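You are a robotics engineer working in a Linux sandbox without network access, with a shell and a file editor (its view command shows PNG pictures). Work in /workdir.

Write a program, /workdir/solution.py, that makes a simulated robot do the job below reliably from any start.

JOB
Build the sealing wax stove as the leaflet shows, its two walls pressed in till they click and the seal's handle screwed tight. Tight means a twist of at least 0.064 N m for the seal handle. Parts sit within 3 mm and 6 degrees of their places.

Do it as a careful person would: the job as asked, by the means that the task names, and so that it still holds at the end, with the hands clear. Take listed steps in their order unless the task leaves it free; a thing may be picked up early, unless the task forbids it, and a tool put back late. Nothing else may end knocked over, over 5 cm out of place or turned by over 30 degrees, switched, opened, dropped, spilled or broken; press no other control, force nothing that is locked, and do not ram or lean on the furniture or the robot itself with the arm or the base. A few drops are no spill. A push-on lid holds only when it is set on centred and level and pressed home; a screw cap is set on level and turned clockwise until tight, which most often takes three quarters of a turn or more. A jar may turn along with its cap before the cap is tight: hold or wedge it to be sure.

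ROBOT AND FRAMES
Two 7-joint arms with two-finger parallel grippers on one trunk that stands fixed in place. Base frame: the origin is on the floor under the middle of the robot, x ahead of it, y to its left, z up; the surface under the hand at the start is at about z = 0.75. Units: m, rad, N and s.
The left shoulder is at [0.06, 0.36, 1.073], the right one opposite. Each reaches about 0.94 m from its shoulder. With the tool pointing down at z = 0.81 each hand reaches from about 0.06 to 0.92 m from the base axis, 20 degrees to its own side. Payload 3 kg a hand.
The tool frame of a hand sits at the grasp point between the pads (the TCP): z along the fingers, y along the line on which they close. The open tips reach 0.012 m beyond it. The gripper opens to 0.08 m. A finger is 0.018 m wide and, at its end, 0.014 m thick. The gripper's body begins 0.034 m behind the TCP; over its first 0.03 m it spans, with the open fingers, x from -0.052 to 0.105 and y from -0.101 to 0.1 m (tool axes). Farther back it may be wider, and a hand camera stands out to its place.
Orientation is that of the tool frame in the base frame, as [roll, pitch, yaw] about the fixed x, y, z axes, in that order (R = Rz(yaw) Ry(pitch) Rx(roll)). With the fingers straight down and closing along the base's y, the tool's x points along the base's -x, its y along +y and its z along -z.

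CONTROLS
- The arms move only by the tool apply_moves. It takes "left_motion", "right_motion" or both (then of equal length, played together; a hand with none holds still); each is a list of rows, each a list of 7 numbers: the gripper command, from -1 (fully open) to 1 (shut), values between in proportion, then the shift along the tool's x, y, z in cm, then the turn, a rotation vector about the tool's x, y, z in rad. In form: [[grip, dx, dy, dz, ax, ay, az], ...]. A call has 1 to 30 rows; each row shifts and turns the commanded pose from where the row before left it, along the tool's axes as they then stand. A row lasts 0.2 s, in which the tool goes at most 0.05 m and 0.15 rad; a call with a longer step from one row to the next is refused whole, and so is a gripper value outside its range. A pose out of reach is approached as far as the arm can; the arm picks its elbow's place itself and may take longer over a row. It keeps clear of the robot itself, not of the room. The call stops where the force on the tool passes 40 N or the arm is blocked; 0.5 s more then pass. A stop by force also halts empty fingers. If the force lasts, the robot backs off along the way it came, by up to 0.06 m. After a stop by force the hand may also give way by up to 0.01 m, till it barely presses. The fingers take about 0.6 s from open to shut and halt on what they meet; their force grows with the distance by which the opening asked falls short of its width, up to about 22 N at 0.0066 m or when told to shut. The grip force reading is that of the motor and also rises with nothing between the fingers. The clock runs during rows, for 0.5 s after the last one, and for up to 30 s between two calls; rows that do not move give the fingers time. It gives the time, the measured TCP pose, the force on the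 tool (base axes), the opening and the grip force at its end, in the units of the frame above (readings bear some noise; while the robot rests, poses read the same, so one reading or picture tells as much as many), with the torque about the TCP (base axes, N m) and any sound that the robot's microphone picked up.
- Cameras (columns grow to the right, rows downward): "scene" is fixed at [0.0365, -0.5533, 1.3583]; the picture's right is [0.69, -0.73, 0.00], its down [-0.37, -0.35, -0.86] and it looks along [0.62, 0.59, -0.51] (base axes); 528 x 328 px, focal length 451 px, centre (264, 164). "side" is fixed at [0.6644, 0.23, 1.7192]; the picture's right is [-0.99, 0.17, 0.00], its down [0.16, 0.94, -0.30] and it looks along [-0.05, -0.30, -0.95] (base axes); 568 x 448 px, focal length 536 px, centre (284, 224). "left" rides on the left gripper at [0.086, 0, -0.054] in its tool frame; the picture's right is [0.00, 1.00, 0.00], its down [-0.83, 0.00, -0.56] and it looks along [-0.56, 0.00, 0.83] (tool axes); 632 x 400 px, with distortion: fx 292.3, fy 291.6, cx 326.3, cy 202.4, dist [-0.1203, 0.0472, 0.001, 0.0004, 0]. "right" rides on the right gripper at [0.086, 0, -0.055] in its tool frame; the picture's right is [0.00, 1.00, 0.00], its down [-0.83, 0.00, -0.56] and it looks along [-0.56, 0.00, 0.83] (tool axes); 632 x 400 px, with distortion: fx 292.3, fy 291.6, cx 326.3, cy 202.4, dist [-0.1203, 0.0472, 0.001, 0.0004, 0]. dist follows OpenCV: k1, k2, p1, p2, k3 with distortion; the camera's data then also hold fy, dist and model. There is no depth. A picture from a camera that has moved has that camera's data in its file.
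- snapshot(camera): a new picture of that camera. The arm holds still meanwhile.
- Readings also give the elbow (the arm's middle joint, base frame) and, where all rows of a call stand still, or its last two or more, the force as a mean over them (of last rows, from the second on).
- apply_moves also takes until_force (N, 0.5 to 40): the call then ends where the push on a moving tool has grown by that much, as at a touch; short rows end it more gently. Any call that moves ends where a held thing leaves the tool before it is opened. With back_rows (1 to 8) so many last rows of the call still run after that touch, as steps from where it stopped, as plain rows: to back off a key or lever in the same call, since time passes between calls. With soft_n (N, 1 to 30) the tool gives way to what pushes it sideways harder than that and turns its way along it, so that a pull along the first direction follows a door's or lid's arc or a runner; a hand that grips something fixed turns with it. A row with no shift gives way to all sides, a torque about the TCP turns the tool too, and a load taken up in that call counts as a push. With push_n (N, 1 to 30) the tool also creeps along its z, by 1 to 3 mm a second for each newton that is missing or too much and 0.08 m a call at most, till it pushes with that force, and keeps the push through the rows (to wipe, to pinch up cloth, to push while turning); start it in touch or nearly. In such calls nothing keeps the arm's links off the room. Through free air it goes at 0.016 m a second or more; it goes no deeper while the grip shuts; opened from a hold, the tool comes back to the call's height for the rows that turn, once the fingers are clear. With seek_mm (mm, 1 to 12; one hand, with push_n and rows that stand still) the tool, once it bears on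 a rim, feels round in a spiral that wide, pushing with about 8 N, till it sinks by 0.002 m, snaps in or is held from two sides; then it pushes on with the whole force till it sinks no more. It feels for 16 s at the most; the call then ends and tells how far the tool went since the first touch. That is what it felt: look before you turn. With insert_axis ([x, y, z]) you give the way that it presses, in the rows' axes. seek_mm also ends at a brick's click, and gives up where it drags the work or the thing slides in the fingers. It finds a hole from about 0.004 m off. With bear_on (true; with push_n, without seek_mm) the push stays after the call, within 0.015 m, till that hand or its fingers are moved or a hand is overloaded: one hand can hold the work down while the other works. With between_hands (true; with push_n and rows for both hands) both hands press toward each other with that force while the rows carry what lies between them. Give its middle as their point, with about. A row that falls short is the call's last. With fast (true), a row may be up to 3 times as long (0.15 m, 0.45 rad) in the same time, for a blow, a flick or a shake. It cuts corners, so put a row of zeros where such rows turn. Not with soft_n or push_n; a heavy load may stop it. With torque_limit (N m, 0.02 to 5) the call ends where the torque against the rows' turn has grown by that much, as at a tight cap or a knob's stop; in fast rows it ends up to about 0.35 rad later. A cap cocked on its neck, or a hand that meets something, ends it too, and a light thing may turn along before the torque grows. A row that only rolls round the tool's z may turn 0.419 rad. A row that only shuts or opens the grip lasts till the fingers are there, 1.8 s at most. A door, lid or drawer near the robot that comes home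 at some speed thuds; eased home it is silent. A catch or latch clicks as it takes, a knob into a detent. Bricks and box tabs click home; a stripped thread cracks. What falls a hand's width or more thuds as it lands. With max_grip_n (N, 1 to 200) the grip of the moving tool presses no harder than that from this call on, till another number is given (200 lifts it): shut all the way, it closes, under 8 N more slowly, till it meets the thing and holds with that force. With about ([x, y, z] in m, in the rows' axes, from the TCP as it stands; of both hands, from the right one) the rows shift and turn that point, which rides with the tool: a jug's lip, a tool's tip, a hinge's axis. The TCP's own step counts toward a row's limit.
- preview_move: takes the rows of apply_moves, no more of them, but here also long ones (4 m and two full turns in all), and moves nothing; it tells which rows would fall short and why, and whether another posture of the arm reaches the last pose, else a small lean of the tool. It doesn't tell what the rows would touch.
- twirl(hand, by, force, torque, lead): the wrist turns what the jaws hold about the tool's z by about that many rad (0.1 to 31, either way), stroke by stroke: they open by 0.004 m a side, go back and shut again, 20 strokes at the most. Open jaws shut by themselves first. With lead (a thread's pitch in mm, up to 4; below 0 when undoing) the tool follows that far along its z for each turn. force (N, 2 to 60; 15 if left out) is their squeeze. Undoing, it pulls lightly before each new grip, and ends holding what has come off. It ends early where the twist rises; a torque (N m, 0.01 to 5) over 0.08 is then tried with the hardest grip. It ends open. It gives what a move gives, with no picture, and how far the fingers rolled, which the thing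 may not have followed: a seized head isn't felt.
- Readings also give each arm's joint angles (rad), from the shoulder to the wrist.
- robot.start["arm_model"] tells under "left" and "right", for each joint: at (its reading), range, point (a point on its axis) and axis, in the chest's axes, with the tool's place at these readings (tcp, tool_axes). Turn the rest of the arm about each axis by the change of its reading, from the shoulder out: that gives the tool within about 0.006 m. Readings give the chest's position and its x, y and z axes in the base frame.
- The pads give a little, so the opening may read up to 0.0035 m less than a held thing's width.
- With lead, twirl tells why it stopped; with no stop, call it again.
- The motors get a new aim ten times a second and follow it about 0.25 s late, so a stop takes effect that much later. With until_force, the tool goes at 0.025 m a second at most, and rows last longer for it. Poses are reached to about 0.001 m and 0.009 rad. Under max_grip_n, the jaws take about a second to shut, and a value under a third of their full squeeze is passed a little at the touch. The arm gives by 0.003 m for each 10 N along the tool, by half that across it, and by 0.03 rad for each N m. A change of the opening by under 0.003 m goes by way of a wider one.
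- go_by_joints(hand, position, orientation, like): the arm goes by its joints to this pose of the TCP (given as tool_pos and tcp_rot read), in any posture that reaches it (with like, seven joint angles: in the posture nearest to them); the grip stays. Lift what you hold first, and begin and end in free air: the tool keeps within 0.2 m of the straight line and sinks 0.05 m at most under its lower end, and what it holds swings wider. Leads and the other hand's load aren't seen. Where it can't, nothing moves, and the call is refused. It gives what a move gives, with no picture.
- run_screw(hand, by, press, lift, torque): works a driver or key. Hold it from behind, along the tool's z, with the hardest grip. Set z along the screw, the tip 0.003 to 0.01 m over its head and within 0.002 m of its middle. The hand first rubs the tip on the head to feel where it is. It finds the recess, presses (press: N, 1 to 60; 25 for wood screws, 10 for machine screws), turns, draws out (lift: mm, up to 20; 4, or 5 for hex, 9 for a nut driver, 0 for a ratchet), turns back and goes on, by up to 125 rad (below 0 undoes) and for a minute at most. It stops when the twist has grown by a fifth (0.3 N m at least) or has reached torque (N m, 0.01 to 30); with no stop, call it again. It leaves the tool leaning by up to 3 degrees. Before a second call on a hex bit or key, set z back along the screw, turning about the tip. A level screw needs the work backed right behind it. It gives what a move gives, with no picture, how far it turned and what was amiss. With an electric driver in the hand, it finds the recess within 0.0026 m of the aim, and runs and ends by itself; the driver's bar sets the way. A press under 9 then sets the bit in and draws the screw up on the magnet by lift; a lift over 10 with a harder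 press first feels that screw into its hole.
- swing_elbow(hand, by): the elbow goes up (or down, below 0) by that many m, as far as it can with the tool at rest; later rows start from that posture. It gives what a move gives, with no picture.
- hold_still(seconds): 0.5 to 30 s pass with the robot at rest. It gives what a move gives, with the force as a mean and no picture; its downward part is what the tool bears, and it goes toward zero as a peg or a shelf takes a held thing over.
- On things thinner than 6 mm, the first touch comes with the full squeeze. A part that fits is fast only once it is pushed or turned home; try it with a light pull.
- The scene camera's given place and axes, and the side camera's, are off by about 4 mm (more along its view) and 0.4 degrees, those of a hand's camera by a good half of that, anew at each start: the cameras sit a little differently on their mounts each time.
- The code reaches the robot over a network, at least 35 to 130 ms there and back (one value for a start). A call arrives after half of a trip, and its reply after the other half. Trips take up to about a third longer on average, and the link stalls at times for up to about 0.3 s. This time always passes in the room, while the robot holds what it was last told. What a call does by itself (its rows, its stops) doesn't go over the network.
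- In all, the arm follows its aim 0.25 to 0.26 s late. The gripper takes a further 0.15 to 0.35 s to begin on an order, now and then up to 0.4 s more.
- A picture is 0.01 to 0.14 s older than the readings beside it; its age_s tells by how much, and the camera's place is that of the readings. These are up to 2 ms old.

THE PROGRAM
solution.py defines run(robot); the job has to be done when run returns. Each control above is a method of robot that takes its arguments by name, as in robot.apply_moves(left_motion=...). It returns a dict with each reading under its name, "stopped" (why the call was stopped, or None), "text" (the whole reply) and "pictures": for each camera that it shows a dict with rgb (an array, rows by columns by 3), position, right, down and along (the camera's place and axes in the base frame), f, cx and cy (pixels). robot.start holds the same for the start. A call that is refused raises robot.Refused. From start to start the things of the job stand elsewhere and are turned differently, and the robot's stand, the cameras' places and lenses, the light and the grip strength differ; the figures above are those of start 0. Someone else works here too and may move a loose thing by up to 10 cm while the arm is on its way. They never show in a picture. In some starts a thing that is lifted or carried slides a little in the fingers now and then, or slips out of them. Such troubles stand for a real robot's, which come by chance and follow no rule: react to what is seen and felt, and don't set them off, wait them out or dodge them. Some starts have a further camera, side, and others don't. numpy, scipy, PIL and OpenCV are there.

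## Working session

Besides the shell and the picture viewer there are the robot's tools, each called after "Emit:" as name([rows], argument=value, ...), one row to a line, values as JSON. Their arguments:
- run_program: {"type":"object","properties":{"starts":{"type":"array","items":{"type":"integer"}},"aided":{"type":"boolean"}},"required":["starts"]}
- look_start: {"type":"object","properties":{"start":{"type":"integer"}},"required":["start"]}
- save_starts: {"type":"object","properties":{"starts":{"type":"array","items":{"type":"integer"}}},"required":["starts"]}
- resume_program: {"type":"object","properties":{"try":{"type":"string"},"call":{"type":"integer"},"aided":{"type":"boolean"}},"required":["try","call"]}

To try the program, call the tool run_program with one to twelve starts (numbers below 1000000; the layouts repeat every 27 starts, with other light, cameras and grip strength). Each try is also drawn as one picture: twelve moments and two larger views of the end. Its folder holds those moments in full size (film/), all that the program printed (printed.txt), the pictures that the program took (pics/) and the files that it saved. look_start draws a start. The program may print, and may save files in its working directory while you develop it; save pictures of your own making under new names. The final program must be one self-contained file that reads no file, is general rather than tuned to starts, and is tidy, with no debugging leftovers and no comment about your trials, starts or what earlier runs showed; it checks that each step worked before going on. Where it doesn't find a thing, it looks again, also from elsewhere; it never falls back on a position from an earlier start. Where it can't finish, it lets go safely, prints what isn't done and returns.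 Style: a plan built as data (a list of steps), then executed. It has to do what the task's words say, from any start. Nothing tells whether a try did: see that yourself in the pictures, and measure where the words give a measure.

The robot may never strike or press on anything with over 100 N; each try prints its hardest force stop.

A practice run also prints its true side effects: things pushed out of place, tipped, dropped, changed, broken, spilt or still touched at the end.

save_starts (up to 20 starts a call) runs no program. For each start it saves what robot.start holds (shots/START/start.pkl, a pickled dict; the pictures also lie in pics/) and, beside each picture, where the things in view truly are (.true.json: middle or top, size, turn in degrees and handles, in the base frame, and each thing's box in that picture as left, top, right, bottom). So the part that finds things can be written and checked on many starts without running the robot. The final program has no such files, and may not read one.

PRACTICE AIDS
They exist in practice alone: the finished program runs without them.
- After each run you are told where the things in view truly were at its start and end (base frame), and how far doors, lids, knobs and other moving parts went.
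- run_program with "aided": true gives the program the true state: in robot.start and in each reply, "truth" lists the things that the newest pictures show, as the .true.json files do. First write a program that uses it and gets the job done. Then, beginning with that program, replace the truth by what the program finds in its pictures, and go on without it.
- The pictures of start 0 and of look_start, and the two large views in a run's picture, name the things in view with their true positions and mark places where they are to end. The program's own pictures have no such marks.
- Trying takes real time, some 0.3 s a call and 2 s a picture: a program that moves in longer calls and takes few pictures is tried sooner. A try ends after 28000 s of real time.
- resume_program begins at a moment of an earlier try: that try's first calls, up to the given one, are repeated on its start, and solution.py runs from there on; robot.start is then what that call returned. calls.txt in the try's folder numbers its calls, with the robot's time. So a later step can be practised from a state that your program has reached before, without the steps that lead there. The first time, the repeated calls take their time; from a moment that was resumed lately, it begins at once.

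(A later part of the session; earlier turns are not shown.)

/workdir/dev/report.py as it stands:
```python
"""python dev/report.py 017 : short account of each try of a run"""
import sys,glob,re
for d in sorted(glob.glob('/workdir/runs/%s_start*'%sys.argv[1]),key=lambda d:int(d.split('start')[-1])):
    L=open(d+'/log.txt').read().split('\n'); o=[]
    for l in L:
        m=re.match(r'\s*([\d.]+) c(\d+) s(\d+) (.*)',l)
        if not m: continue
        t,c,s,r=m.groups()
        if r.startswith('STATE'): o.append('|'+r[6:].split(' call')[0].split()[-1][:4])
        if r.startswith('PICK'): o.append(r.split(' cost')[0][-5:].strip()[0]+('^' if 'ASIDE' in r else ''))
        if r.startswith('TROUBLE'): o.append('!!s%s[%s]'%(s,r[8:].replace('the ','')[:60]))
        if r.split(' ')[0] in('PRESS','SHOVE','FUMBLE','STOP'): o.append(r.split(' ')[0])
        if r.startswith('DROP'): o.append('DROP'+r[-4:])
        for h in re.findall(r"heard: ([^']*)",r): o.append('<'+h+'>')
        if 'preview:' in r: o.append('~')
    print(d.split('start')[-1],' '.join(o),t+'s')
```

Emit:
run_program(starts=[27,36,45,49,50,51], aided=true)

```text
start 27: the program ran to its end; ended at 566 s after 337 calls; force stops 0; side effects: none; picture: runs/022_start27/film.png
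truly, at the start (base frame, m): stone slab middle [0.657, -0.094, 0.769], turned -167.0 degrees; tea light middle [0.614, -0.253, 0.767], turned 112.0 degrees; hob plate middle [0.584, 0.203, 0.769], turned -88.0 degrees; melting pan middle [0.55, 0.045, 0.769], turned -169.0 degrees; wax bead pot middle [0.677, -0.256, 0.773], turned -41.0 degrees; six-sided seal head middle [0.529, -0.207, 0.766], turned -144.0 degrees; side wall middle [0.694, 0.236, 0.788], turned -88.0 degrees; side wall middle [0.695, 0.176, 0.788], turned -88.0 degrees; seal handle middle [0.737, -0.354, 0.781], turned -7.0 degrees; blue project board middle [0.645, -0.001, 0.759], turned -88.0 degrees; index card middle [0.84, 0.24, 0.751], turned -87.0 degrees; wax stove leaflet middle [0.887, -0.09, 0.883], turned -92.0 degrees
truly, at the end (base frame, m): stone slab middle [0.657, -0.094, 0.769], turned -167.0 degrees; tea light middle [0.698, -0.084, 0.781], turned 94.0 degrees; hob plate middle [0.584, 0.203, 0.769], turned -88.0 degrees; melting pan middle [0.55, 0.045, 0.769], turned -169.0 degrees; wax bead pot middle [0.677, -0.256, 0.773], turned -41.0 degrees; six-sided seal head middle [0.529, -0.207, 0.766], turned -144.0 degrees; side wall middle [0.694, 0.236, 0.788], turned -88.0 degrees; side wall middle [0.695, 0.176, 0.788], turned -88.0 degrees; seal handle middle [0.737, -0.354, 0.781], turned -7.0 degrees
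truly, parts that move: print key slides from 0 (shut) to 2 (open) mm: -0 at the start, -0 to -0 on the way, -0 at the end; printer power switch slides from 0 (shut) to 12 (open) mm: 0 at the start, 0 to 0 on the way, 0 at the end; wax warmer switch slides from 0 (shut) to 12 (open) mm: 0 at the start, 0 to 0 on the way, 0 at the end; printer roll lid turns from 0 (shut) to 105 (open) degrees: -0 at the start, -0 to -0 on the way, -0 at the end
Trying again, as the tea light met something above its seat.
Trying again, as the tea light is not to be seen.
Trying again, as the tea light is not to be seen.
Stopped: trying again does not help. Not done: tea light, first wall, second wall, hob, pan, pot, seal head, seal handle.

start 36: the program ran to its end; ended at 1070 s after 696 calls; force stops 0; side effects: none; picture: runs/022_start36/film.png
truly, at the start (base frame, m): stone slab middle [0.613, -0.139, 0.769], turned -95.0 degrees; tea light middle [0.445, -0.109, 0.767], turned 137.0 degrees; hob plate middle [0.49, 0.085, 0.769], turned -90.0 degrees; melting pan middle [0.585, -0.489, 0.76], turned -55.0 degrees; wax bead pot middle [0.615, -0.418, 0.768], turned 155.0 degrees; six-sided seal head middle [0.44, -0.356, 0.77], turned -45.0 degrees; side wall middle [0.6, 0.115, 0.788], turned -90.0 degrees; side wall middle [0.6, 0.055, 0.788], turned -90.0 degrees; seal handle middle [0.56, -0.338, 0.79], turned 87.0 degrees; blue project board middle [0.545, -0.12, 0.759], turned -90.0 degrees; wax stove leaflet middle [0.785, -0.14, 0.883], turned -90.0 degrees; index card middle [0.74, 0.14, 0.751], turned -87.0 degrees
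truly, at the end (base frame, m): stone slab middle [0.613, -0.139, 0.769], turned -95.0 degrees; tea light middle [0.617, -0.097, 0.781], turned 128.0 degrees; hob plate middle [0.613, -0.097, 0.827], turned -96.0 degrees; melting pan middle [0.585, -0.489, 0.76], turned -55.0 degrees; wax bead pot middle [0.615, -0.418, 0.768], turned 155.0 degrees; six-sided seal head middle [0.44, -0.356, 0.77], turned -45.0 degrees; side wall middle [0.62, -0.061, 0.799], turned -95.0 degrees; side wall middle [0.613, -0.134, 0.799], turned -95.0 degrees; seal handle middle [0.56, -0.338, 0.79], turned 87.0 degrees
truly, parts that move: print key slides from 0 (shut) to 2 (open) mm: -0 at the start, -0 to -0 on the way, -0 at the end; printer power switch slides from 0 (shut) to 12 (open) mm: 0 at the start, 0 to 0 on the way, 0 at the end; printer roll lid turns from 0 (shut) to 105 (open) degrees: -0 at the start, -0 to -0 on the way, -0 at the end; wax warmer switch slides from 0 (shut) to 12 (open) mm: 0 at the start, 0 to 0 on the way, 0 at the end
The hob is not seen in its seat.
Trying again, as the hob is not to be seen.
The second wall is not seen in its seat.
The first wall is not seen in its seat.
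Trying again, as the first wall is not to be seen.
The tea light is not seen in its seat.
Trying again, as the tea light is not to be seen.
Trying again, as the tea light is not to be seen.
Stopped: trying again does not help. Not done: tea light, first wall, second wall, hob, pan, pot, seal head, seal handle.

start 45: the program ran to its end; ended at 675 s after 457 calls; force stops 0; side effects: none; picture: runs/022_start45/film.png
truly, at the start (base frame, m): stone slab middle [0.718, -0.06, 0.769], turned -89.0 degrees; tea light middle [0.604, -0.022, 0.767], turned -140.0 degrees; hob plate middle [0.631, 0.144, 0.769], turned -89.0 degrees; melting pan middle [0.579, -0.105, 0.773], turned 69.0 degrees; wax bead pot middle [0.731, -0.369, 0.766], turned 0.0 degrees; six-sided seal head middle [0.732, -0.436, 0.761], turned 63.0 degrees; side wall middle [0.74, 0.175, 0.788], turned -89.0 degrees; side wall middle [0.741, 0.115, 0.788], turned -89.0 degrees; seal handle middle [0.661, -0.189, 0.79], turned -84.0 degrees; blue project board middle [0.688, -0.06, 0.759], turned -89.0 degrees; index card middle [0.89, 0.19, 0.751], turned -87.0 degrees; wax stove leaflet middle [0.921, -0.103, 0.883], turned -91.0 degrees
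truly, at the end (base frame, m): stone slab middle [0.717, -0.06, 0.769], turned -89.0 degrees; tea light middle [0.716, -0.019, 0.781], turned -139.0 degrees; hob plate middle [0.713, -0.019, 0.827], turned 91.0 degrees; melting pan middle [0.579, -0.105, 0.773], turned 68.0 degrees; wax bead pot middle [0.731, -0.369, 0.766], turned 0.0 degrees; six-sided seal head middle [0.732, -0.436, 0.761], turned 63.0 degrees; side wall middle [0.716, 0.019, 0.799], turned -89.0 degrees; side wall middle [0.717, -0.055, 0.799], turned -89.0 degrees; seal handle middle [0.661, -0.189, 0.79], turned -84.0 degrees
The hob is not seen in its seat.
Trying again, as the hob is not to be seen.
The second wall is not seen in its seat.
The first wall is not seen in its seat.
Trying again, as the first wall is not to be seen.
Trying again, as the first wall is not to be seen.
Stopped: trying again does not help. Not done: first wall, second wall, hob, pan, pot, seal head, seal handle.

start 49: the program ran to its end; ended at 818 s after 515 calls; force stops 0; side effects: none; picture: runs/022_start49/film.png
truly, at the start (base frame, m): stone slab middle [0.755, -0.018, 0.769], turned -78.0 degrees; tea light middle [0.572, -0.107, 0.763], turned -41.0 degrees; hob plate middle [0.64, 0.185, 0.769], turned -90.0 degrees; melting pan middle [0.731, -0.245, 0.769], turned -23.0 degrees; wax bead pot middle [0.6, -0.043, 0.773], turned -11.0 degrees; six-sided seal head middle [0.799, -0.349, 0.761], turned 138.0 degrees; side wall middle [0.75, 0.215, 0.788], turned -90.0 degrees; side wall middle [0.75, 0.155, 0.788], turned -90.0 degrees; seal handle middle [0.729, -0.173, 0.79], turned 0.0 degrees; index card middle [0.89, 0.24, 0.751], turned -87.0 degrees; blue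 project board middle [0.695, -0.02, 0.759], turned -90.0 degrees
truly, at the end (base frame, m): stone slab middle [0.755, -0.018, 0.769], turned -78.0 degrees; tea light middle [0.747, 0.022, 0.781], turned 17.0 degrees; hob plate middle [0.746, 0.019, 0.83], turned -79.0 degrees; melting pan middle [0.731, -0.245, 0.769], turned -23.0 degrees; wax bead pot middle [0.6, -0.043, 0.773], turned -11.0 degrees; six-sided seal head middle [0.799, -0.349, 0.761], turned 138.0 degrees; side wall middle [0.754, -0.013, 0.799], turned -79.0 degrees; side wall middle [0.739, 0.059, 0.799], turned -78.0 degrees; seal handle middle [0.729, -0.173, 0.79], turned 0.0 degrees
truly, parts that move: print key slides from 0 (shut) to 2 (open) mm: -0 at the start, -0 to -0 on the way, -0 at the end
The hob is not seen in its seat.
Trying again, as the hob is not to be seen.
The first wall is not seen in its seat.
Trying again, as the first wall is not to be seen.
Trying again, as the first wall is not to be seen.
Stopped: trying again does not help. Not done: first wall, hob, pan, pot, seal head, seal handle.

start 50: the program ran to its end; ended at 695 s after 335 calls; force stops 0; side effects: none; picture: runs/022_start50/film.png
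truly, at the start (base frame, m): stone slab middle [0.675, 0.079, 0.769], turned -91.0 degrees; tea light middle [0.625, -0.095, 0.767], turned -161.0 degrees; hob plate middle [0.595, 0.286, 0.769], turned -91.0 degrees; melting pan middle [0.624, -0.224, 0.76], turned -15.0 degrees; wax bead pot middle [0.561, -0.053, 0.773], turned 169.0 degrees; six-sided seal head middle [0.565, 0.046, 0.77], turned -77.0 degrees; side wall middle [0.705, 0.313, 0.788], turned -91.0 degrees; side wall middle [0.704, 0.253, 0.788], turned -91.0 degrees; seal handle middle [0.681, -0.236, 0.762], turned 8.0 degrees; blue project board middle [0.645, 0.08, 0.759], turned -91.0 degrees; wax stove leaflet middle [0.874, 0.049, 0.883], turned -90.0 degrees; index card middle [0.84, 0.34, 0.751], turned -87.0 degrees
truly, at the end (base frame, m): stone slab middle [0.675, 0.079, 0.769], turned -91.0 degrees; tea light middle [0.676, 0.121, 0.781], turned -162.0 degrees; hob plate middle [0.676, 0.121, 0.824], turned -91.0 degrees; melting pan middle [0.664, 0.121, 0.825], turned -93.0 degrees; wax bead pot middle [0.697, 0.017, 0.787], turned -109.0 degrees; six-sided seal head middle [0.649, 0.018, 0.784], turned -31.0 degrees; side wall middle [0.677, 0.158, 0.799], turned -91.0 degrees; side wall middle [0.675, 0.084, 0.799], turned -91.0 degrees; seal handle middle [0.649, 0.018, 0.818], turned -46.0 degrees
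truly, parts that move: wax warmer switch slides from 0 (shut) to 12 (open) mm: 0 at the start, 0 to 0 on the way, 0 at the end
The stove is built.

start 51: the program ran to its end; ended at 899 s after 488 calls; force stops 0; side effects: none; picture: runs/022_start51/film.png
truly, at the start (base frame, m): stone slab middle [0.706, 0.09, 0.769], turned 0.0 degrees; tea light middle [0.648, -0.046, 0.767], turned -60.0 degrees; hob plate middle [0.651, 0.242, 0.769], turned -90.0 degrees; melting pan middle [0.71, -0.199, 0.769], turned 9.0 degrees; wax bead pot middle [0.799, -0.23, 0.773], turned 56.0 degrees; six-sided seal head middle [0.767, -0.009, 0.77], turned -161.0 degrees; side wall middle [0.76, 0.272, 0.788], turned -90.0 degrees; side wall middle [0.761, 0.212, 0.788], turned -90.0 degrees; seal handle middle [0.571, -0.057, 0.781], turned -23.0 degrees; blue project board middle [0.706, 0.037, 0.759], turned -90.0 degrees; wax stove leaflet middle [0.935, 0.01, 0.883], turned -90.0 degrees
truly, at the end (base frame, m): stone slab middle [0.706, 0.09, 0.769], turned 0.0 degrees; tea light middle [0.664, 0.09, 0.781], turned -60.0 degrees; hob plate middle [0.663, 0.09, 0.824], turned 1.0 degrees; melting pan middle [0.664, 0.078, 0.825], turned 1.0 degrees; wax bead pot middle [0.767, 0.115, 0.787], turned 154.0 degrees; six-sided seal head middle [0.768, 0.067, 0.784], turned -120.0 degrees; side wall middle [0.627, 0.09, 0.799], turned -180.0 degrees; side wall middle [0.701, 0.09, 0.799], turned -179.0 degrees; seal handle middle [0.768, 0.067, 0.818], turned -17.0 degrees
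truly, parts that move: print key slides from 0 (shut) to 2 (open) mm: -0 at the start, -0 to -0 on the way, -0 at the end; printer power switch slides from 0 (shut) to 12 (open) mm: 0 at the start, 0 to 0 on the way, 0 at the end; wax warmer switch slides from 0 (shut) to 12 (open) mm: 0 at the start, 0 to 0 on the way, 0 at the end
Trying again, as the left hand was stopped in row 11 (left hand): the held thing left the tool; the commanded pose is now the measured one.
Trying again, as the left hand was stopped in row 15 (left hand): the held thing left the tool; the commanded pose is now the measured one.
Trying again, as the right hand was stopped in row 8 (right hand): the held thing left the tool; the commanded pose is now the measured one.
The stove is built.
```

```bash
cd /workdir && python dev/report.py 022 | cut -c1-400; awk '/STATE tea/{f=1} f' runs/022_start27/log.txt | cut -c1-200 | head -48
```

```text
27 |ligh r !!s17[tea light met something above its seat] |ligh !!s59[tea light is not to be seen] |ligh ~ ~ !!s102[tea light is not to be seen] STOP 560.4s
36 |ligh l |wall r <snap> |wall l <snap> |hob r FUMBLE !!s41[not in seat hob] |hob !!s72[hob is not to be seen] !!s78[not in seat second wall] !!s82[not in seat first wall] |wall !!s117[first wall is not to be seen] !!s123[not in seat tea light] |ligh ~ ~ !!s165[tea light is not to be seen] |ligh !!s207[tea light is not to be seen] STOP 1060.6s
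45 |ligh r |wall l <snap> |wall l <snap> |hob l FUMBLE !!s45[not in seat hob] |hob !!s72[hob is not to be seen] ~ ~ !!s78[not in seat second wall] !!s82[not in seat first wall] |wall !!s105[first wall is not to be seen] |wall !!s130[first wall is not to be seen] STOP 668.7s
49 |ligh l |wall l FUMBLE <snap> |wall l <snap> |hob l FUMBLE !!s45[not in seat hob] |hob !!s76[hob is not to be seen] !!s82[not in seat first wall] |wall ~ ~ !!s117[first wall is not to be seen] |wall !!s150[first wall is not to be seen] STOP 804.6s
50 |ligh l |wall l FUMBLE <snap> |wall l FUMBLE <snap> |hob l FUMBLE |pan r |pot l |head l |hand r^ |hand r |end 685.2s
51 |ligh l |wall l !!s23[left hand was stopped in row 11 (left hand): held thing left] |wall l <snap> |wall l PRESS PRESS <pop> PRESS <snap> PRESS <snap> |hob l !!s48[left hand was stopped in row 15 (left hand): held thing left] |hob l^ |hob l |pan r !!s72[right hand was stopped in row 8 (right hand): held thing lef] |pan r |pot r^ |pot l |head l FUMBLE |hand l |end 887.8s
  80.6 c42 s13 STATE tea light call 42 cpu 40
  92.2 c49 s15   candidate tea light 0.81 (614.8 -253.9 760.1) T0.0 y132.1
  92.2 c49 s15     TRUTH tea light err [ 0.8 -0.9  1.1] tilt 0/0 yaw 132/112.0
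  92.2 c49 s15 PICK tea light right cost 0.5 (614.8 -253.9 780.1) T180.0 y-167.9 w38 (698.4 -84.1 792.8) T180.0 y178.6 
  97.1 c53 s16   still there tea light 0.67 [0.2 0.4 0. ]
  99.2 c54 s16    > apply r {'until_force': 4}   z780.1 F [0.3, 0.2, -0.2] M [0.02, -0.02, 0.02] w53.8
 101.0 c55 s16    > apply r {'max_grip_n': 15}   z780.2 F [-0.4, -0.2, -0.3] M [-0.01, 0.01, -0.01] w36.9
 105.6 c59 s17   load [0.11 0.44] moved [-0.6  0.3  6. ] [ 0.3  0.8 -2.4]
 105.6 c59 s17     TRUTH tea light err [ 1.7 -0.2  0.2] tilt 1/0 yaw 121/98.0
 105.6 c59 s17   slab 0.78 (657.4 -94.4 778.3) T0.0 y-166.6
 110.2 c60 s17    > apply r {'until_force': 5}  row 16: the held thing left the tool z813.8 F [0.3, -0.5, 0.3] M [0.01, 0.0, -0.01] w22.1
 112.9 c62 s17 TROUBLE the tea light met something above its seat
 112.9 c62 s17 STATE tea light call 62 cpu 45
 119.0 c68 s19   candidate tea light -0.0 (697.8 -85.8 750.1) T0.2 y118.2
 119.0 c68 s19   candidate tea light 0.0 None
 119.0 c68 s19   candidate tea light 0.0 None
 119.0 c68 s19   candidate tea light 0.0 None
 125.7 c74 s21   candidate tea light -0.0 (697.8 -85.8 750.1) T0.2 y118.2
 125.7 c74 s21   candidate tea light 0.36 (572.7 353.5 765.7) T66.9 y17.1
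 125.7 c74 s21   candidate tea light 0.0 None
 125.7 c74 s21   candidate tea light 0.0 None
 130.9 c77 s22   candidate tea light -0.01 (573.0 355.1 766.2) T66.1 y19.8
 130.9 c77 s22   candidate tea light 0.3 (839.4 360.3 768.6) T85.3 y96.3
 130.9 c77 s22   candidate tea light 0.21 (466.2 290.3 769.8) T86.6 y-138.3
 140.5 c83 s24   candidate tea light -0.01 (573.6 355.8 766.3) T70.9 y11.0
 140.5 c83 s24   candidate tea light -0.0 (663.3 -473.0 750.9) T2.8 y-39.8
 140.5 c83 s24   candidate tea light 0.29 (910.2 274.2 756.3) T25.5 y-113.6
 140.5 c83 s24   candidate tea light -0.0 (655.9 -470.7 749.6) T1.0 y59.2
 167.2 c100 s29   candidate tea light 0.48 (916.0 -285.0 769.2) T91.8 y-10.4
 167.2 c100 s29   candidate tea light 0.2 (558.8 28.0 778.4) T99.4 y49.8
 167.2 c100 s29   candidate tea light 0.3 (889.1 239.5 755.2) T33.5 y-167.8
 180.2 c106 s31   candidate tea light 0.41 (915.5 -284.8 769.2) T98.2 y-17.3
 180.2 c106 s31   candidate tea light 0.38 (909.5 -284.6 769.9) T93.6 y-25.3
 180.2 c106 s31   candidate tea light 0.0 None
 189.6 c112 s33   candidate tea light 0.28 (915.8 -284.7 769.4) T98.8 y-17.6
 189.6 c112 s33   candidate tea light 0.23 (914.6 -288.0 765.4) T67.6 y-130.3
 189.6 c112 s33   candidate tea light 0.15 (724.1 356.1 764.9) T77.4 y26.5
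 204.2 c119 s35   candidate tea light -0.01 (891.0 240.6 755.9) T35.5 y-167.7
 204.2 c119 s35   candidate tea light -0.0 (525.8 -552.5 750.2) T2.7 y28.5
 204.2 c119 s35   candidate tea light 0.22 (904.0 102.4 761.9) T46.1 y127.1
 204.2 c119 s35   candidate tea light 0.29 (878.4 375.4 772.0) T123.8 y-11.8
 217.9 c125 s37   candidate tea light -0.01 (887.6 239.6 758.3) T35.8 y-167.7
 217.9 c125 s37   candidate tea light -0.01 (636.7 358.1 763.8) T59.0 y-73.6
 217.9 c125 s37   candidate tea light 0.03 (766.3 363.1 762.1) T58.5 y-42.6
 217.9 c125 s37   candidate tea light 0.0 (840.6 398.8 768.8) T92.0 y11.2
 235.6 c132 s39   candidate tea light -0.02 (559.5 27.9 777.7) T103.1 y48.3
 235.6 c132 s39   candidate tea light 0.36 (705.9 355.6 766.6) T61.7 y-52.0
 235.6 c132 s39   candidate tea light 0.1 (657.4 350.0 759.1) T42.7 y-44.1
```

```bash
cd /workdir && for s in 36 45 49; do echo == $s; awk '/FUMBLE hob/{f=1} f' runs/022_start$s/log.txt | cut -c1-170 | grep -v "  slab" | head -22; done
```

```text
== 36
 240.7 c151 s37 FUMBLE hob 179
 243.0 c153 s37   over rim (612.2 -97.2 829.3) T0.4 y-95.6 target (612.6 -97.1 822.3) T0.0 y-95.6
 244.4 c154 s37    > apply r {'until_force': 2.5}   z835.4 F [0.1, 0.0, -1.0] M [0.02, 0.01, 0.01] w50.0
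 244.4 c154 s37   height 6.2
 252.3 c162 s39 VERIFY hob share 0.57 [-4.2  0.7  3.2] [11.7 -0.1 -0.6]
 252.3 c162 s39     TRUTH hob err [ 3.7 -0.5 -2.7] tilt 0/11 yaw -95/-96.0
 261.6 c168 s41 VERIFY hob share 0.53 [-4.   0.8  3.4] [11.4 -0.2 -0.7]
 261.6 c168 s41     TRUTH hob err [ 3.4 -0.5 -2.7] tilt 0/11 yaw -95/-96.0
 261.6 c168 s41 TROUBLE not in seat hob
 261.6 c168 s41 STATE hob call 168 cpu 68
 269.5 c174 s43   candidate hob -0.0 (612.9 -96.7 825.6) T11.5 y-96.0
 269.5 c174 s43   candidate hob -0.0 (490.4 84.7 766.7) T0.0 y-90.1
 269.5 c174 s43   candidate hob 0.0 None
 269.5 c174 s43   candidate hob -0.01 (680.1 -74.1 786.1) T49.4 y14.9
 269.5 c174 s43   candidate hob 0.0 None
 277.8 c180 s45   candidate hob -0.0 (612.9 -96.8 825.7) T11.5 y-96.1
 277.8 c180 s45   candidate hob 0.0 (487.0 85.3 767.1) T0.0 y-85.5
 277.8 c180 s45   candidate hob 0.0 None
 277.8 c180 s45   candidate hob -0.0 (650.5 -82.3 780.3) T10.3 y171.3
 277.8 c180 s45   candidate hob 0.0 None
 300.6 c197 s50   candidate hob -0.0 (489.5 85.1 767.4) T7.9 y-90.6
 300.6 c197 s50   candidate hob 0.26 (808.4 -663.0 771.5) T21.2 y-54.8
== 45
 265.4 c162 s41 FUMBLE hob 130
 268.9 c165 s41   over rim (714.1 -16.0 830.7) T0.4 y90.2 target (714.5 -15.9 822.3) T0.0 y90.4
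 270.4 c166 s41    > apply l {'until_force': 2.5}  row 4: touch z833.8 F [0.4, 0.4, 0.3] M [-0.04, 0.01, -0.03] w49.8
 270.4 c166 s41   height 5.7
 279.1 c174 s43 VERIFY hob share 0.60 [-3.2 -0.   4. ] [11.2 -0.2  0.5]
 279.1 c174 s43     TRUTH hob err [ 3.8  1.2 -2.7] tilt 0/11 yaw -89/91.0
 288.7 c180 s45 VERIFY hob share 0.65 [-2.9  0.1  4. ] [11.1 -0.2  0.5]
 288.7 c180 s45     TRUTH hob err [ 3.3  1.1 -2.7] tilt 0/11 yaw -89/91.0
 288.7 c180 s45 TROUBLE not in seat hob
 288.7 c180 s45 STATE hob call 180 cpu 72
 296.6 c186 s47   candidate hob -0.0 (714.1 -18.0 825.9) T11.4 y-89.0
 296.6 c186 s47   candidate hob 0.0 (629.1 147.1 766.3) T0.0 y-89.8
 296.6 c186 s47   candidate hob 0.32 (773.3 -42.0 784.4) T51.4 y103.2
 296.6 c186 s47   candidate hob 0.0 None
 296.6 c186 s47   candidate hob -0.01 (770.3 48.7 792.5) T51.1 y-58.6
 306.3 c192 s49   candidate hob -0.0 (714.0 -17.9 826.0) T11.5 y-88.9
 306.3 c192 s49   candidate hob -0.0 (629.0 146.9 767.1) T0.0 y-89.7
 306.3 c192 s49   candidate hob 0.0 None
 306.3 c192 s49   candidate hob 0.0 None
 306.3 c192 s49   candidate hob -0.0 (712.8 11.5 779.2) T7.5 y-3.5
 325.0 c208 s54   candidate hob -0.0 (632.2 144.2 766.3) T9.2 y-88.1
 325.0 c208 s54   candidate hob 0.29 (978.1 -632.7 754.0) T7.0 y126.4
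== 49
 270.6 c160 s41 FUMBLE hob 257
 274.0 c163 s41   over rim (746.5 18.8 829.8) T0.1 y-78.1 target (746.5 18.8 822.3) T0.0 y-78.3
 275.4 c164 s41    > apply l {'until_force': 2.5}   z833.6 F [0.0, -0.5, -1.7] M [0.03, 0.05, -0.01] w49.4
 275.4 c164 s41   height 5.8
 284.1 c172 s43 VERIFY hob share 0.55 [-0.9 -3.7  5.8] [ 0.6  0.1 -0.3]
 284.1 c172 s43     TRUTH hob err [ 1.3  3.5 -5.7] tilt 0/0 yaw -78/-79.0
 293.8 c178 s45 VERIFY hob share 0.64 [-1.  -3.7  5.7] [ 0.5  0.2 -0.3]
 293.8 c178 s45     TRUTH hob err [ 1.2  3.4 -5.7] tilt 0/0 yaw -78/-79.0
 293.8 c178 s45 TROUBLE not in seat hob
 293.8 c178 s45 STATE hob call 178 cpu 94
 302.0 c184 s47   candidate hob -0.0 (746.6 18.9 827.8) T0.0 y-78.6
 302.0 c184 s47   candidate hob 0.0 (640.3 184.4 766.7) T0.0 y-90.0
 302.0 c184 s47   candidate hob -0.01 (802.0 82.7 794.2) T50.9 y-153.2
 302.0 c184 s47   candidate hob -0.01 (829.0 46.5 767.8) T51.0 y-150.5
 302.0 c184 s47   candidate hob 0.0 None
 312.4 c190 s49   candidate hob -0.0 (746.4 18.8 827.9) T0.0 y-78.6
 312.4 c190 s49   candidate hob 0.0 (638.7 185.1 767.0) T0.0 y-89.3
 312.4 c190 s49   candidate hob -0.01 (816.1 77.3 783.4) T57.6 y-62.9
 312.4 c190 s49   candidate hob 0.0 None
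 312.4 c190 s49   candidate hob 0.0 None
 333.2 c206 s54   candidate hob -0.0 (639.9 183.5 767.6) T9.7 y-88.9
 333.2 c206 s54   candidate hob 0.29 (965.2 -570.3 755.0) T11.4 y-54.0
```

```bash
cd /workdir && wc -l src/*.py && cat src/a_geometry.py src/b_shapes.py src/b_task.py
```

```text
   100 src/a_geometry.py
   204 src/b_shapes.py
    80 src/b_task.py
   235 src/c_search.py
   221 src/c_vision.py
   152 src/d_arm.py
    85 src/devtools.py
   108 src/e_bench.py
   260 src/f_lookout.py
   274 src/g_planner.py
   342 src/h_builder.py
  2061 total
"""Builds the sealing wax stove.

Every part has a measured shape. The hand cameras find each part by fitting its shape to
their pictures, a planner picks a grasp that is free and in reach at both ends, and the part
is felt into its seat and checked there before the next step begins. Units are m, rad and N;
shapes are given in mm.
"""
import collections
import contextlib
import functools
import itertools
import math
import re
from dataclasses import dataclass

import cv2
import numpy as np
from scipy.spatial.transform import Rotation

MM = 0.001
DEG = math.pi / 180
X, Y, Z = np.eye(3)


class Trouble(Exception):
    """A step did not go as it should."""


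class Missing(Trouble):
    """A thing was not found, though it was looked for from all sides."""


# ---------------------------------------------------------------------------- poses

def pose(position=(0, 0, 0), turn=(0, 0, 0)):
    """A 4 x 4 pose from a position and a rotation vector."""
    matrix = np.eye(4)
    matrix[:3, :3] = cv2.Rodrigues(np.array(turn, float))[0]
    matrix[:3, 3] = position
    return matrix


def inverse(matrix):
    return np.linalg.inv(matrix)


def carry(matrix, points):
    """Points of a frame, given in the frame in which its pose is given."""
    return points @ matrix[:3, :3].T + matrix[:3, 3]


def turn_of(matrix):
    return Rotation.from_matrix(matrix[:3, :3]).as_rotvec()


def shifted(matrix, shift):
    return pose(shift) @ matrix


def nudged(matrix, shift, turn):
    """The pose shifted, and turned about its own origin, along the outer frame's axes."""
    result = pose(turn=turn) @ matrix
    result[:3, 3] = matrix[:3, 3] + shift
    return result


def length(vector):
    return float(np.linalg.norm(vector))


def dot(a, b):
    return a[..., 0] * b[..., 0] + a[..., 1] * b[..., 1] + a[..., 2] * b[..., 2]


def unit(vectors):
    return vectors / (np.sqrt(dot(vectors, vectors))[..., None] + 1e-12)


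def angle_between(a, b):
    return math.acos(np.clip(a @ b, -1, 1))


def apart(a, b):
    """Distance and angle between two poses."""
    return length(a[:3, 3] - b[:3, 3]), length(turn_of(inverse(a) @ b))


def is_near(a, b, distance, angle):
    return all(np.less(apart(a, b), (distance, angle)))


def spins(count):
    return [pose(turn=Z * 2 * math.pi * k / count) for k in range(count)]


DOWN = pose(turn=Y * math.pi)


import devtools  # dev
from devtools import log, describe, check  # dev
from a_geometry import *  # dev


# ---------------------------------------------------------------------------- shapes

def regular(sides):
    """A regular outline whose sides lie at distance 1 from its middle."""
    angles = np.arange(sides) * 2 * math.pi / sides
    return np.c_[np.cos(angles), np.sin(angles)] / math.cos(math.pi / sides)


ROUND, HEXAGON = regular(48), regular(6)


class Solid:
    """A convex outline, scaled to the given size at each of a row of heights."""

    def __init__(self, outline, levels, at=(0, 0), hollow=False):
        self.outline, self.hollow, self.at = outline, hollow, np.array(at) * MM
        self.heights, self.sizes = np.transpose(levels) * MM
        along = np.roll(outline, -1, 0) - outline
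        self.sides = along[:, ::-1] * (1, -1) / np.hypot(*along.T)[:, None]
        self.offsets = (self.sides * outline).sum(1)
        self.corners = np.dstack([self.sizes[:, None, None] * outline + self.at,
                                  np.repeat(self.heights[:, None], len(outline), 1)])

    def distance(self, points):
        """Roughly the distance from the surface; below zero inside."""
        x, y, z = points[..., 0] - self.at[0], points[..., 1] - self.at[1], points[..., 2]
        size = np.interp(z, self.heights, self.sizes)
        result = np.maximum(self.heights[0] - z, z - self.heights[-1])
        if self.outline is ROUND:
            return np.maximum(result, np.hypot(x, y) - size)
        for (nx, ny), offset in zip(self.sides, self.offsets):
            result = np.maximum(result, nx * x + ny * y - size * offset)
        return result

    def edges(self, grain):
        """Rows of (point, direction, normal, normal of the other face) along all edges."""
        corners, after = self.corners, np.roll(self.corners, -1, 1)
        faces = unit(np.cross(after[:-1] - corners[:-1], corners[1:] - corners[:-1]))
        cap = np.broadcast_to(Z, faces[:1].shape)
        capped = np.vstack([-cap, -faces, cap] if self.hollow else [-cap, faces, cap])
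        rings = np.stack([corners, after, capped[:-1], capped[1:]], 2)
        ribs = np.stack([corners[:-1], corners[1:], capped[1:-1], np.roll(capped[1:-1], 1, 1)], 2)
        rows = []
        for start, end, one, other in np.vstack([rings, ribs]).reshape(-1, 4, 3):
            count = max(1, round(length(end - start) / grain))
            rows += [(start + (k + 0.5) / count * (end - start), unit(end - start), one, other)
                     for k in range(count)]
        return np.array(rows)


def block(size_x, size_y, low, high, at=(0, 0), hollow=False):
    outline = np.array([(1, 1), (-1, 1), (-1, -1), (1, -1)]) * (size_x / 2, size_y / 2)
    return Solid(outline, [(low, 1), (high, 1)], at, hollow)


def drum(radius, low, high, at=(0, 0), hollow=False):
    return Solid(ROUND, [(low, radius), (high, radius)], at, hollow)


class Shape:
    """Solids less hollows, with sample points on their edges and on their skin.

    Its colour is that of the coat, except within the solids named as patches.
    """

    def __init__(self, *solids, grain=2.5, coat=None, **patches):
        self.solids, self.coats, self.patches, grain = solids, [coat, *patches], patches, grain * MM
        corners = np.vstack([solid.corners.reshape(-1, 3) for solid in solids])
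        low, high = corners.min(0), corners.max(0)
        self.middle, self.radius = (low + high) / 2, length(high - low) / 2

        edges = np.vstack([solid.edges(grain) for solid in solids])
        outside = self.distance(edges[:, 0] + 0.4 * MM * unit(edges[:, 2] + edges[:, 3])) > 0
        self.edges = edges[outside & (self.distance(edges[:, 0]) < 0.2 * MM)]
        self.sharp = ((self.edges[:, 2] * self.edges[:, 3]).sum(1) < math.cos(35 * DEG)) \
            | (self.coat_at(self.edges[:, 0] + 1e-5 * Z) != self.coat_at(self.edges[:, 0] - 1e-5 * Z))

        ticks = [np.linspace(a + 1e-4, b - 1e-4, 2 + int((b - a) / (1.5 * grain)))
                 for a, b in zip(low, high)]
        cells = np.stack(np.meshgrid(*ticks), -1).reshape(-1, 3)
        cells = cells[abs(self.distance(cells)) < 0.75 * grain]
        normals = unit(np.stack([self.distance(cells + 1e-5 * axis) - self.distance(cells)
                                 for axis in (X, Y, Z)], -1))
        skin = cells - self.distance(cells)[:, None] * normals
        outer = self.distance(skin + 0.5 * MM * normals) > 0
        self.skin, self.normals = skin[outer], normals[outer]
        self.points = np.vstack([self.skin, self.edges[self.sharp, 0]])

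    def filled(self):
        """The shape without its hollows."""
        return Shape(*[solid for solid in self.solids if not solid.hollow], grain=self.radius / MM / 24)

    def coat_at(self, points):
        """The index of the colour at each point."""
        result = np.zeros(len(points), int)
        for index, patch in enumerate(self.patches.values(), 1):
            result[patch.distance(points) <= 0] = index
        return result

    def distance(self, points):
        result = np.full(points.shape[:-1], np.inf)
        for solid in self.solids:
            gap = solid.distance(points)
            result = np.maximum(result, -gap) if solid.hollow else np.minimum(result, gap)
        return result


TABLE_TOP, BOARD_TOP, SLAB_TOP = 0.75, 0.7587, 0.7783
TABLE = Shape(block(3000, 3000, -50, 0), grain=300)
BOARD = Shape(block(560, 220, -8.7, 0), grain=12, coat="blue")
RESTS = Shape(block(70, 30, 0, 8, (-205, -55)), grain=4, coat="wood")
RAILS = Shape(*[block(5.5, 30, 0, 10, (x, 56)) for x in (-242.3, -225.7, -182.3, -165.7)], grain=3, coat="wood")
SLAB = Shape(block(196, 100, -19.6, 0),
             block(10.8, 46.8, -8, 0.1, (-79, 0), True), block(10.8, 46.8, -8, 0.1, (-5, 0), True),
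             drum(19.7, -5.5, 0.1, (-42, 0), True), drum(16.7, -6, 0.1, (62, 24), True),
             Solid(HEXAGON, [(-6, 13), (0.1, 13)], (62, -24), True), grain=4, coat="grey")
LIGHT = Shape(Solid(ROUND, [(0, 18.2), (16, 19.2)]), white=drum(20, 15.7, 17))
WALL = Shape(block(9.95, 45.5, 0, 52), block(7, 19.5, 52, 57.5), coat="walnut")
WALLED_SLAB = Shape(*SLAB.solids, *[block(*size, (x, 0)) for x in (-79, -5)
                                    for size in ((9.95, 45.5, -8, 44), (7, 19.5, 44, 49.5))], grain=3)
HOB = Shape(block(95.5, 49.6, 0, 4), drum(17.3, -0.1, 4.1, hollow=True),
            block(8.7, 21.5, -0.1, 4.1, (-37, 0), True), block(8.7, 21.5, -0.1, 4.1, (37, 0), True),
            coat="slate")
PAN = Shape(Solid(ROUND, [(0, 13.4), (11, 16.8)]), drum(20.5, 11, 21), block(7, 26.5, 13.3, 20, (0, -32.2)),
            Solid(ROUND, [(2, 12.3), (10.2, 15), (11.8, 18.3), (21.1, 18.3)], hollow=True),
            coat="copper", walnut=block(9, 27, 12, 21, (0, -34.2)))
PAN_GRIP = Shape(block(7, 24, 13.3, 20, (0, -33.5)), grain=1.5, coat="walnut")
POT = Shape(Solid(ROUND, [(0.3, 15.6), (7, 15.8), (19, 15.8), (29, 15.8)]),
            crimson=drum(17, 0, 7), label=drum(17, 7, 19), tin=drum(17, 28.7, 30))
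HEAD = Shape(Solid(HEXAGON, [(1.2, 12.4), (14, 12.4)]), Solid(ROUND, [(14, 3.6), (21, 3.6), (23.2, 2.9)]),
             grain=2, coat="brass")
HANDLE = Shape(Solid(ROUND, [(0, 10.4), (11.5, 10.5), (17.6, 7.3), (26, 7.3), (42, 12.4), (55.7, 12.4),
                             (62, 9)]), coat="maroon")
LEAFLET = Shape(block(420, 60, 0, 292, (0, 30)), grain=12)
LEAFLET_FOOT = Shape(block(420, 1, 0, 50), grain=8, coat="grey")

PALM = Shape(block(56, 204, -100, -34), block(24, 38, -84, -46, (-41, 0)),
             block(37, 29, -82, -45, (92, 0)), block(50, 10, -100, -70, (52, 0)),
             drum(52, -250, -100), drum(40, -140, -108, (35, 35)), grain=7)
FINGER = Shape(block(18, 15.5, -8, 12, (0, 7.75)), block(19, 20, -16, -8, (0, 12)),
               block(21, 24, -34, -16, (0, 17)), grain=3)


@dataclass
class Body:
    """A shape at a pose."""
    shape: Shape
    pose: np.ndarray

    @property
    def middle(self):
        return carry(self.pose, self.shape.middle)

    @property
    def centred(self):
        return self.pose @ pose(self.shape.middle)

    @property
    def tilt(self):
        return angle_between(self.pose[:3, 2], Z)

    def levelled(self):
        """The body, set upright about its middle."""
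        centred = nudged(self.centred, 0, unit(np.cross(self.pose[:3, 2], Z)) * self.tilt)
        return Body(self.shape, centred @ pose(-self.shape.middle))

    def gap_to(self, other):
        """How far this body's skin is from that of another of its shape, whatever their symmetry."""
        gap = abs(other.distance(carry(self.pose, self.shape.points))).max()
        return gap + 2 * MM * length(self.pose[:3, 2] - other.pose[:3, 2])

    def distance(self, points):
        near = np.linalg.norm(points - self.middle, axis=-1) < self.shape.radius + 0.02
        result = np.full(near.shape, 0.02)
        if near.any():
            result[near] = self.shape.distance(carry(inverse(self.pose), points[near]))
        return result


def hand(tool, opening):
    return [Body(PALM, tool), *fingers(tool, opening)]


def fingers(tool, opening):
    return [Body(FINGER, tool @ side @ pose(Y * opening / 2)) for side in spins(2)]


def points_of(bodies):
    return np.vstack([carry(body.pose, body.shape.points) for body in bodies])


def clearance(points, bodies):
    return min([float(body.distance(points).min()) for body in bodies], default=1.0)


def room(movers, bodies):
    """The least distance between two sets of bodies; beyond 20 mm it is not told exactly."""
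    near = [body for body in bodies if body.shape.radius < 0.15
            and any(length(body.middle - mover.middle) < body.shape.radius + mover.shape.radius for mover in movers)]
    return min(clearance(points_of(movers), bodies), clearance(points_of(near), movers) if near else 1.0)
from b_shapes import *  # dev


# ---------------------------------------------------------------------------- the job

@dataclass(frozen=True)
class Grip:
    """A way to close on a part.

    width, low, high: the part's width there, and the heights between which it is that wide (mm)
    bearings: the angles from the part's y axis at which it works (degrees, up to a half turn)
    handicap: what it costs more than the best way
    shoulder: a height that the finger tips must stay above (mm)
    play: how far beside the part's axis the pads still find a flat face (mm)
    """
    width: float
    low: float
    high: float
    bearings: tuple = tuple(range(0, 180, 15))
    handicap: float = 0
    shoulder: float = -math.inf
    play: float = 0


@dataclass(frozen=True)
class Kind:
    """What the hands need to know of a part.

    tilts: the tilts at which it can rest, in degrees
    symmetry: in how many ways round it fits its seat
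    slack: the tilt, in degrees, from which it settles by itself when let go
    """
    shape: Shape
    tilts: tuple
    symmetry: int
    slack: float
    grips: tuple


SIDE_WALL = Kind(WALL, (0, 90), 2, 0, (Grip(10, 32, 50, (90,)), Grip(46, 32, 50, (0,), 1, play=3)))
KINDS = {
    "tea light": Kind(LIGHT, (0, 90), 24, 35, (Grip(38.2, 4, 16),)),
    "first wall": SIDE_WALL,
    "second wall": SIDE_WALL,
    "hob": Kind(HOB, (0,), 2, 10, (Grip(50, 0, 4, (0,), play=15),)),
    "pan": Kind(PAN, (0, 180, 90), 1, 25, (Grip(41, 11, 21, tuple(range(45, 136, 15))),)),
    "pot": Kind(POT, (0, 90, 180), 24, 25, (Grip(32, 1, 29),)),
    "seal head": Kind(HEAD, (0, 135, 90), 6, 40, (Grip(24.8, 1.2, 14, (0, 60, 120), play=4),
                                                  Grip(7.2, 15, 22, tuple(range(0, 180, 30)), 1, 15.3),
                                                  Grip(28.6, 1.2, 14, (30, 90, 150), 2))),
    "seal handle": Kind(HANDLE, (0, 87, 180), 24, 0, (Grip(24.8, 41, 51),)),
}


@dataclass(frozen=True)
class Step:
    """A part, the body that takes it, its place on that body and how deep it sits there (mm),
    how it is made fast (not at all, by a "click" or by a "screw"), how much of that depth it is
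    left to slide by its own weight, since a stiff hand would lever the walls out, and the parts
    that it hides and keeps in their places."""
    part: str
    host: str
    place: tuple
    depth: float
    fastening: str = ""
    slide: float = 0
    covers: tuple = ()


WALLS = ("first wall", "second wall")
PLAN = [
    Step("tea light", "slab", (-42, 0, -5.5), 5.5),
    Step("first wall", "slab", (-5, 0, -8), 8, "click"),
    Step("second wall", "slab", (-79, 0, -8), 8, "click"),
    Step("hob", "slab", (-42, 0, 44), 6, slide=5.5, covers=("tea light", *WALLS)),
    Step("pan", "hob", (0, 0, -7), 11, slide=5.5),
    Step("pot", "slab", (62, 24, -6), 6),
    Step("seal head", "slab", (62, -24, -6), 6),
    Step("seal handle", "seal head", (0, 0, 14.5), 8.5, "screw", covers=("seal head",)),
]
```

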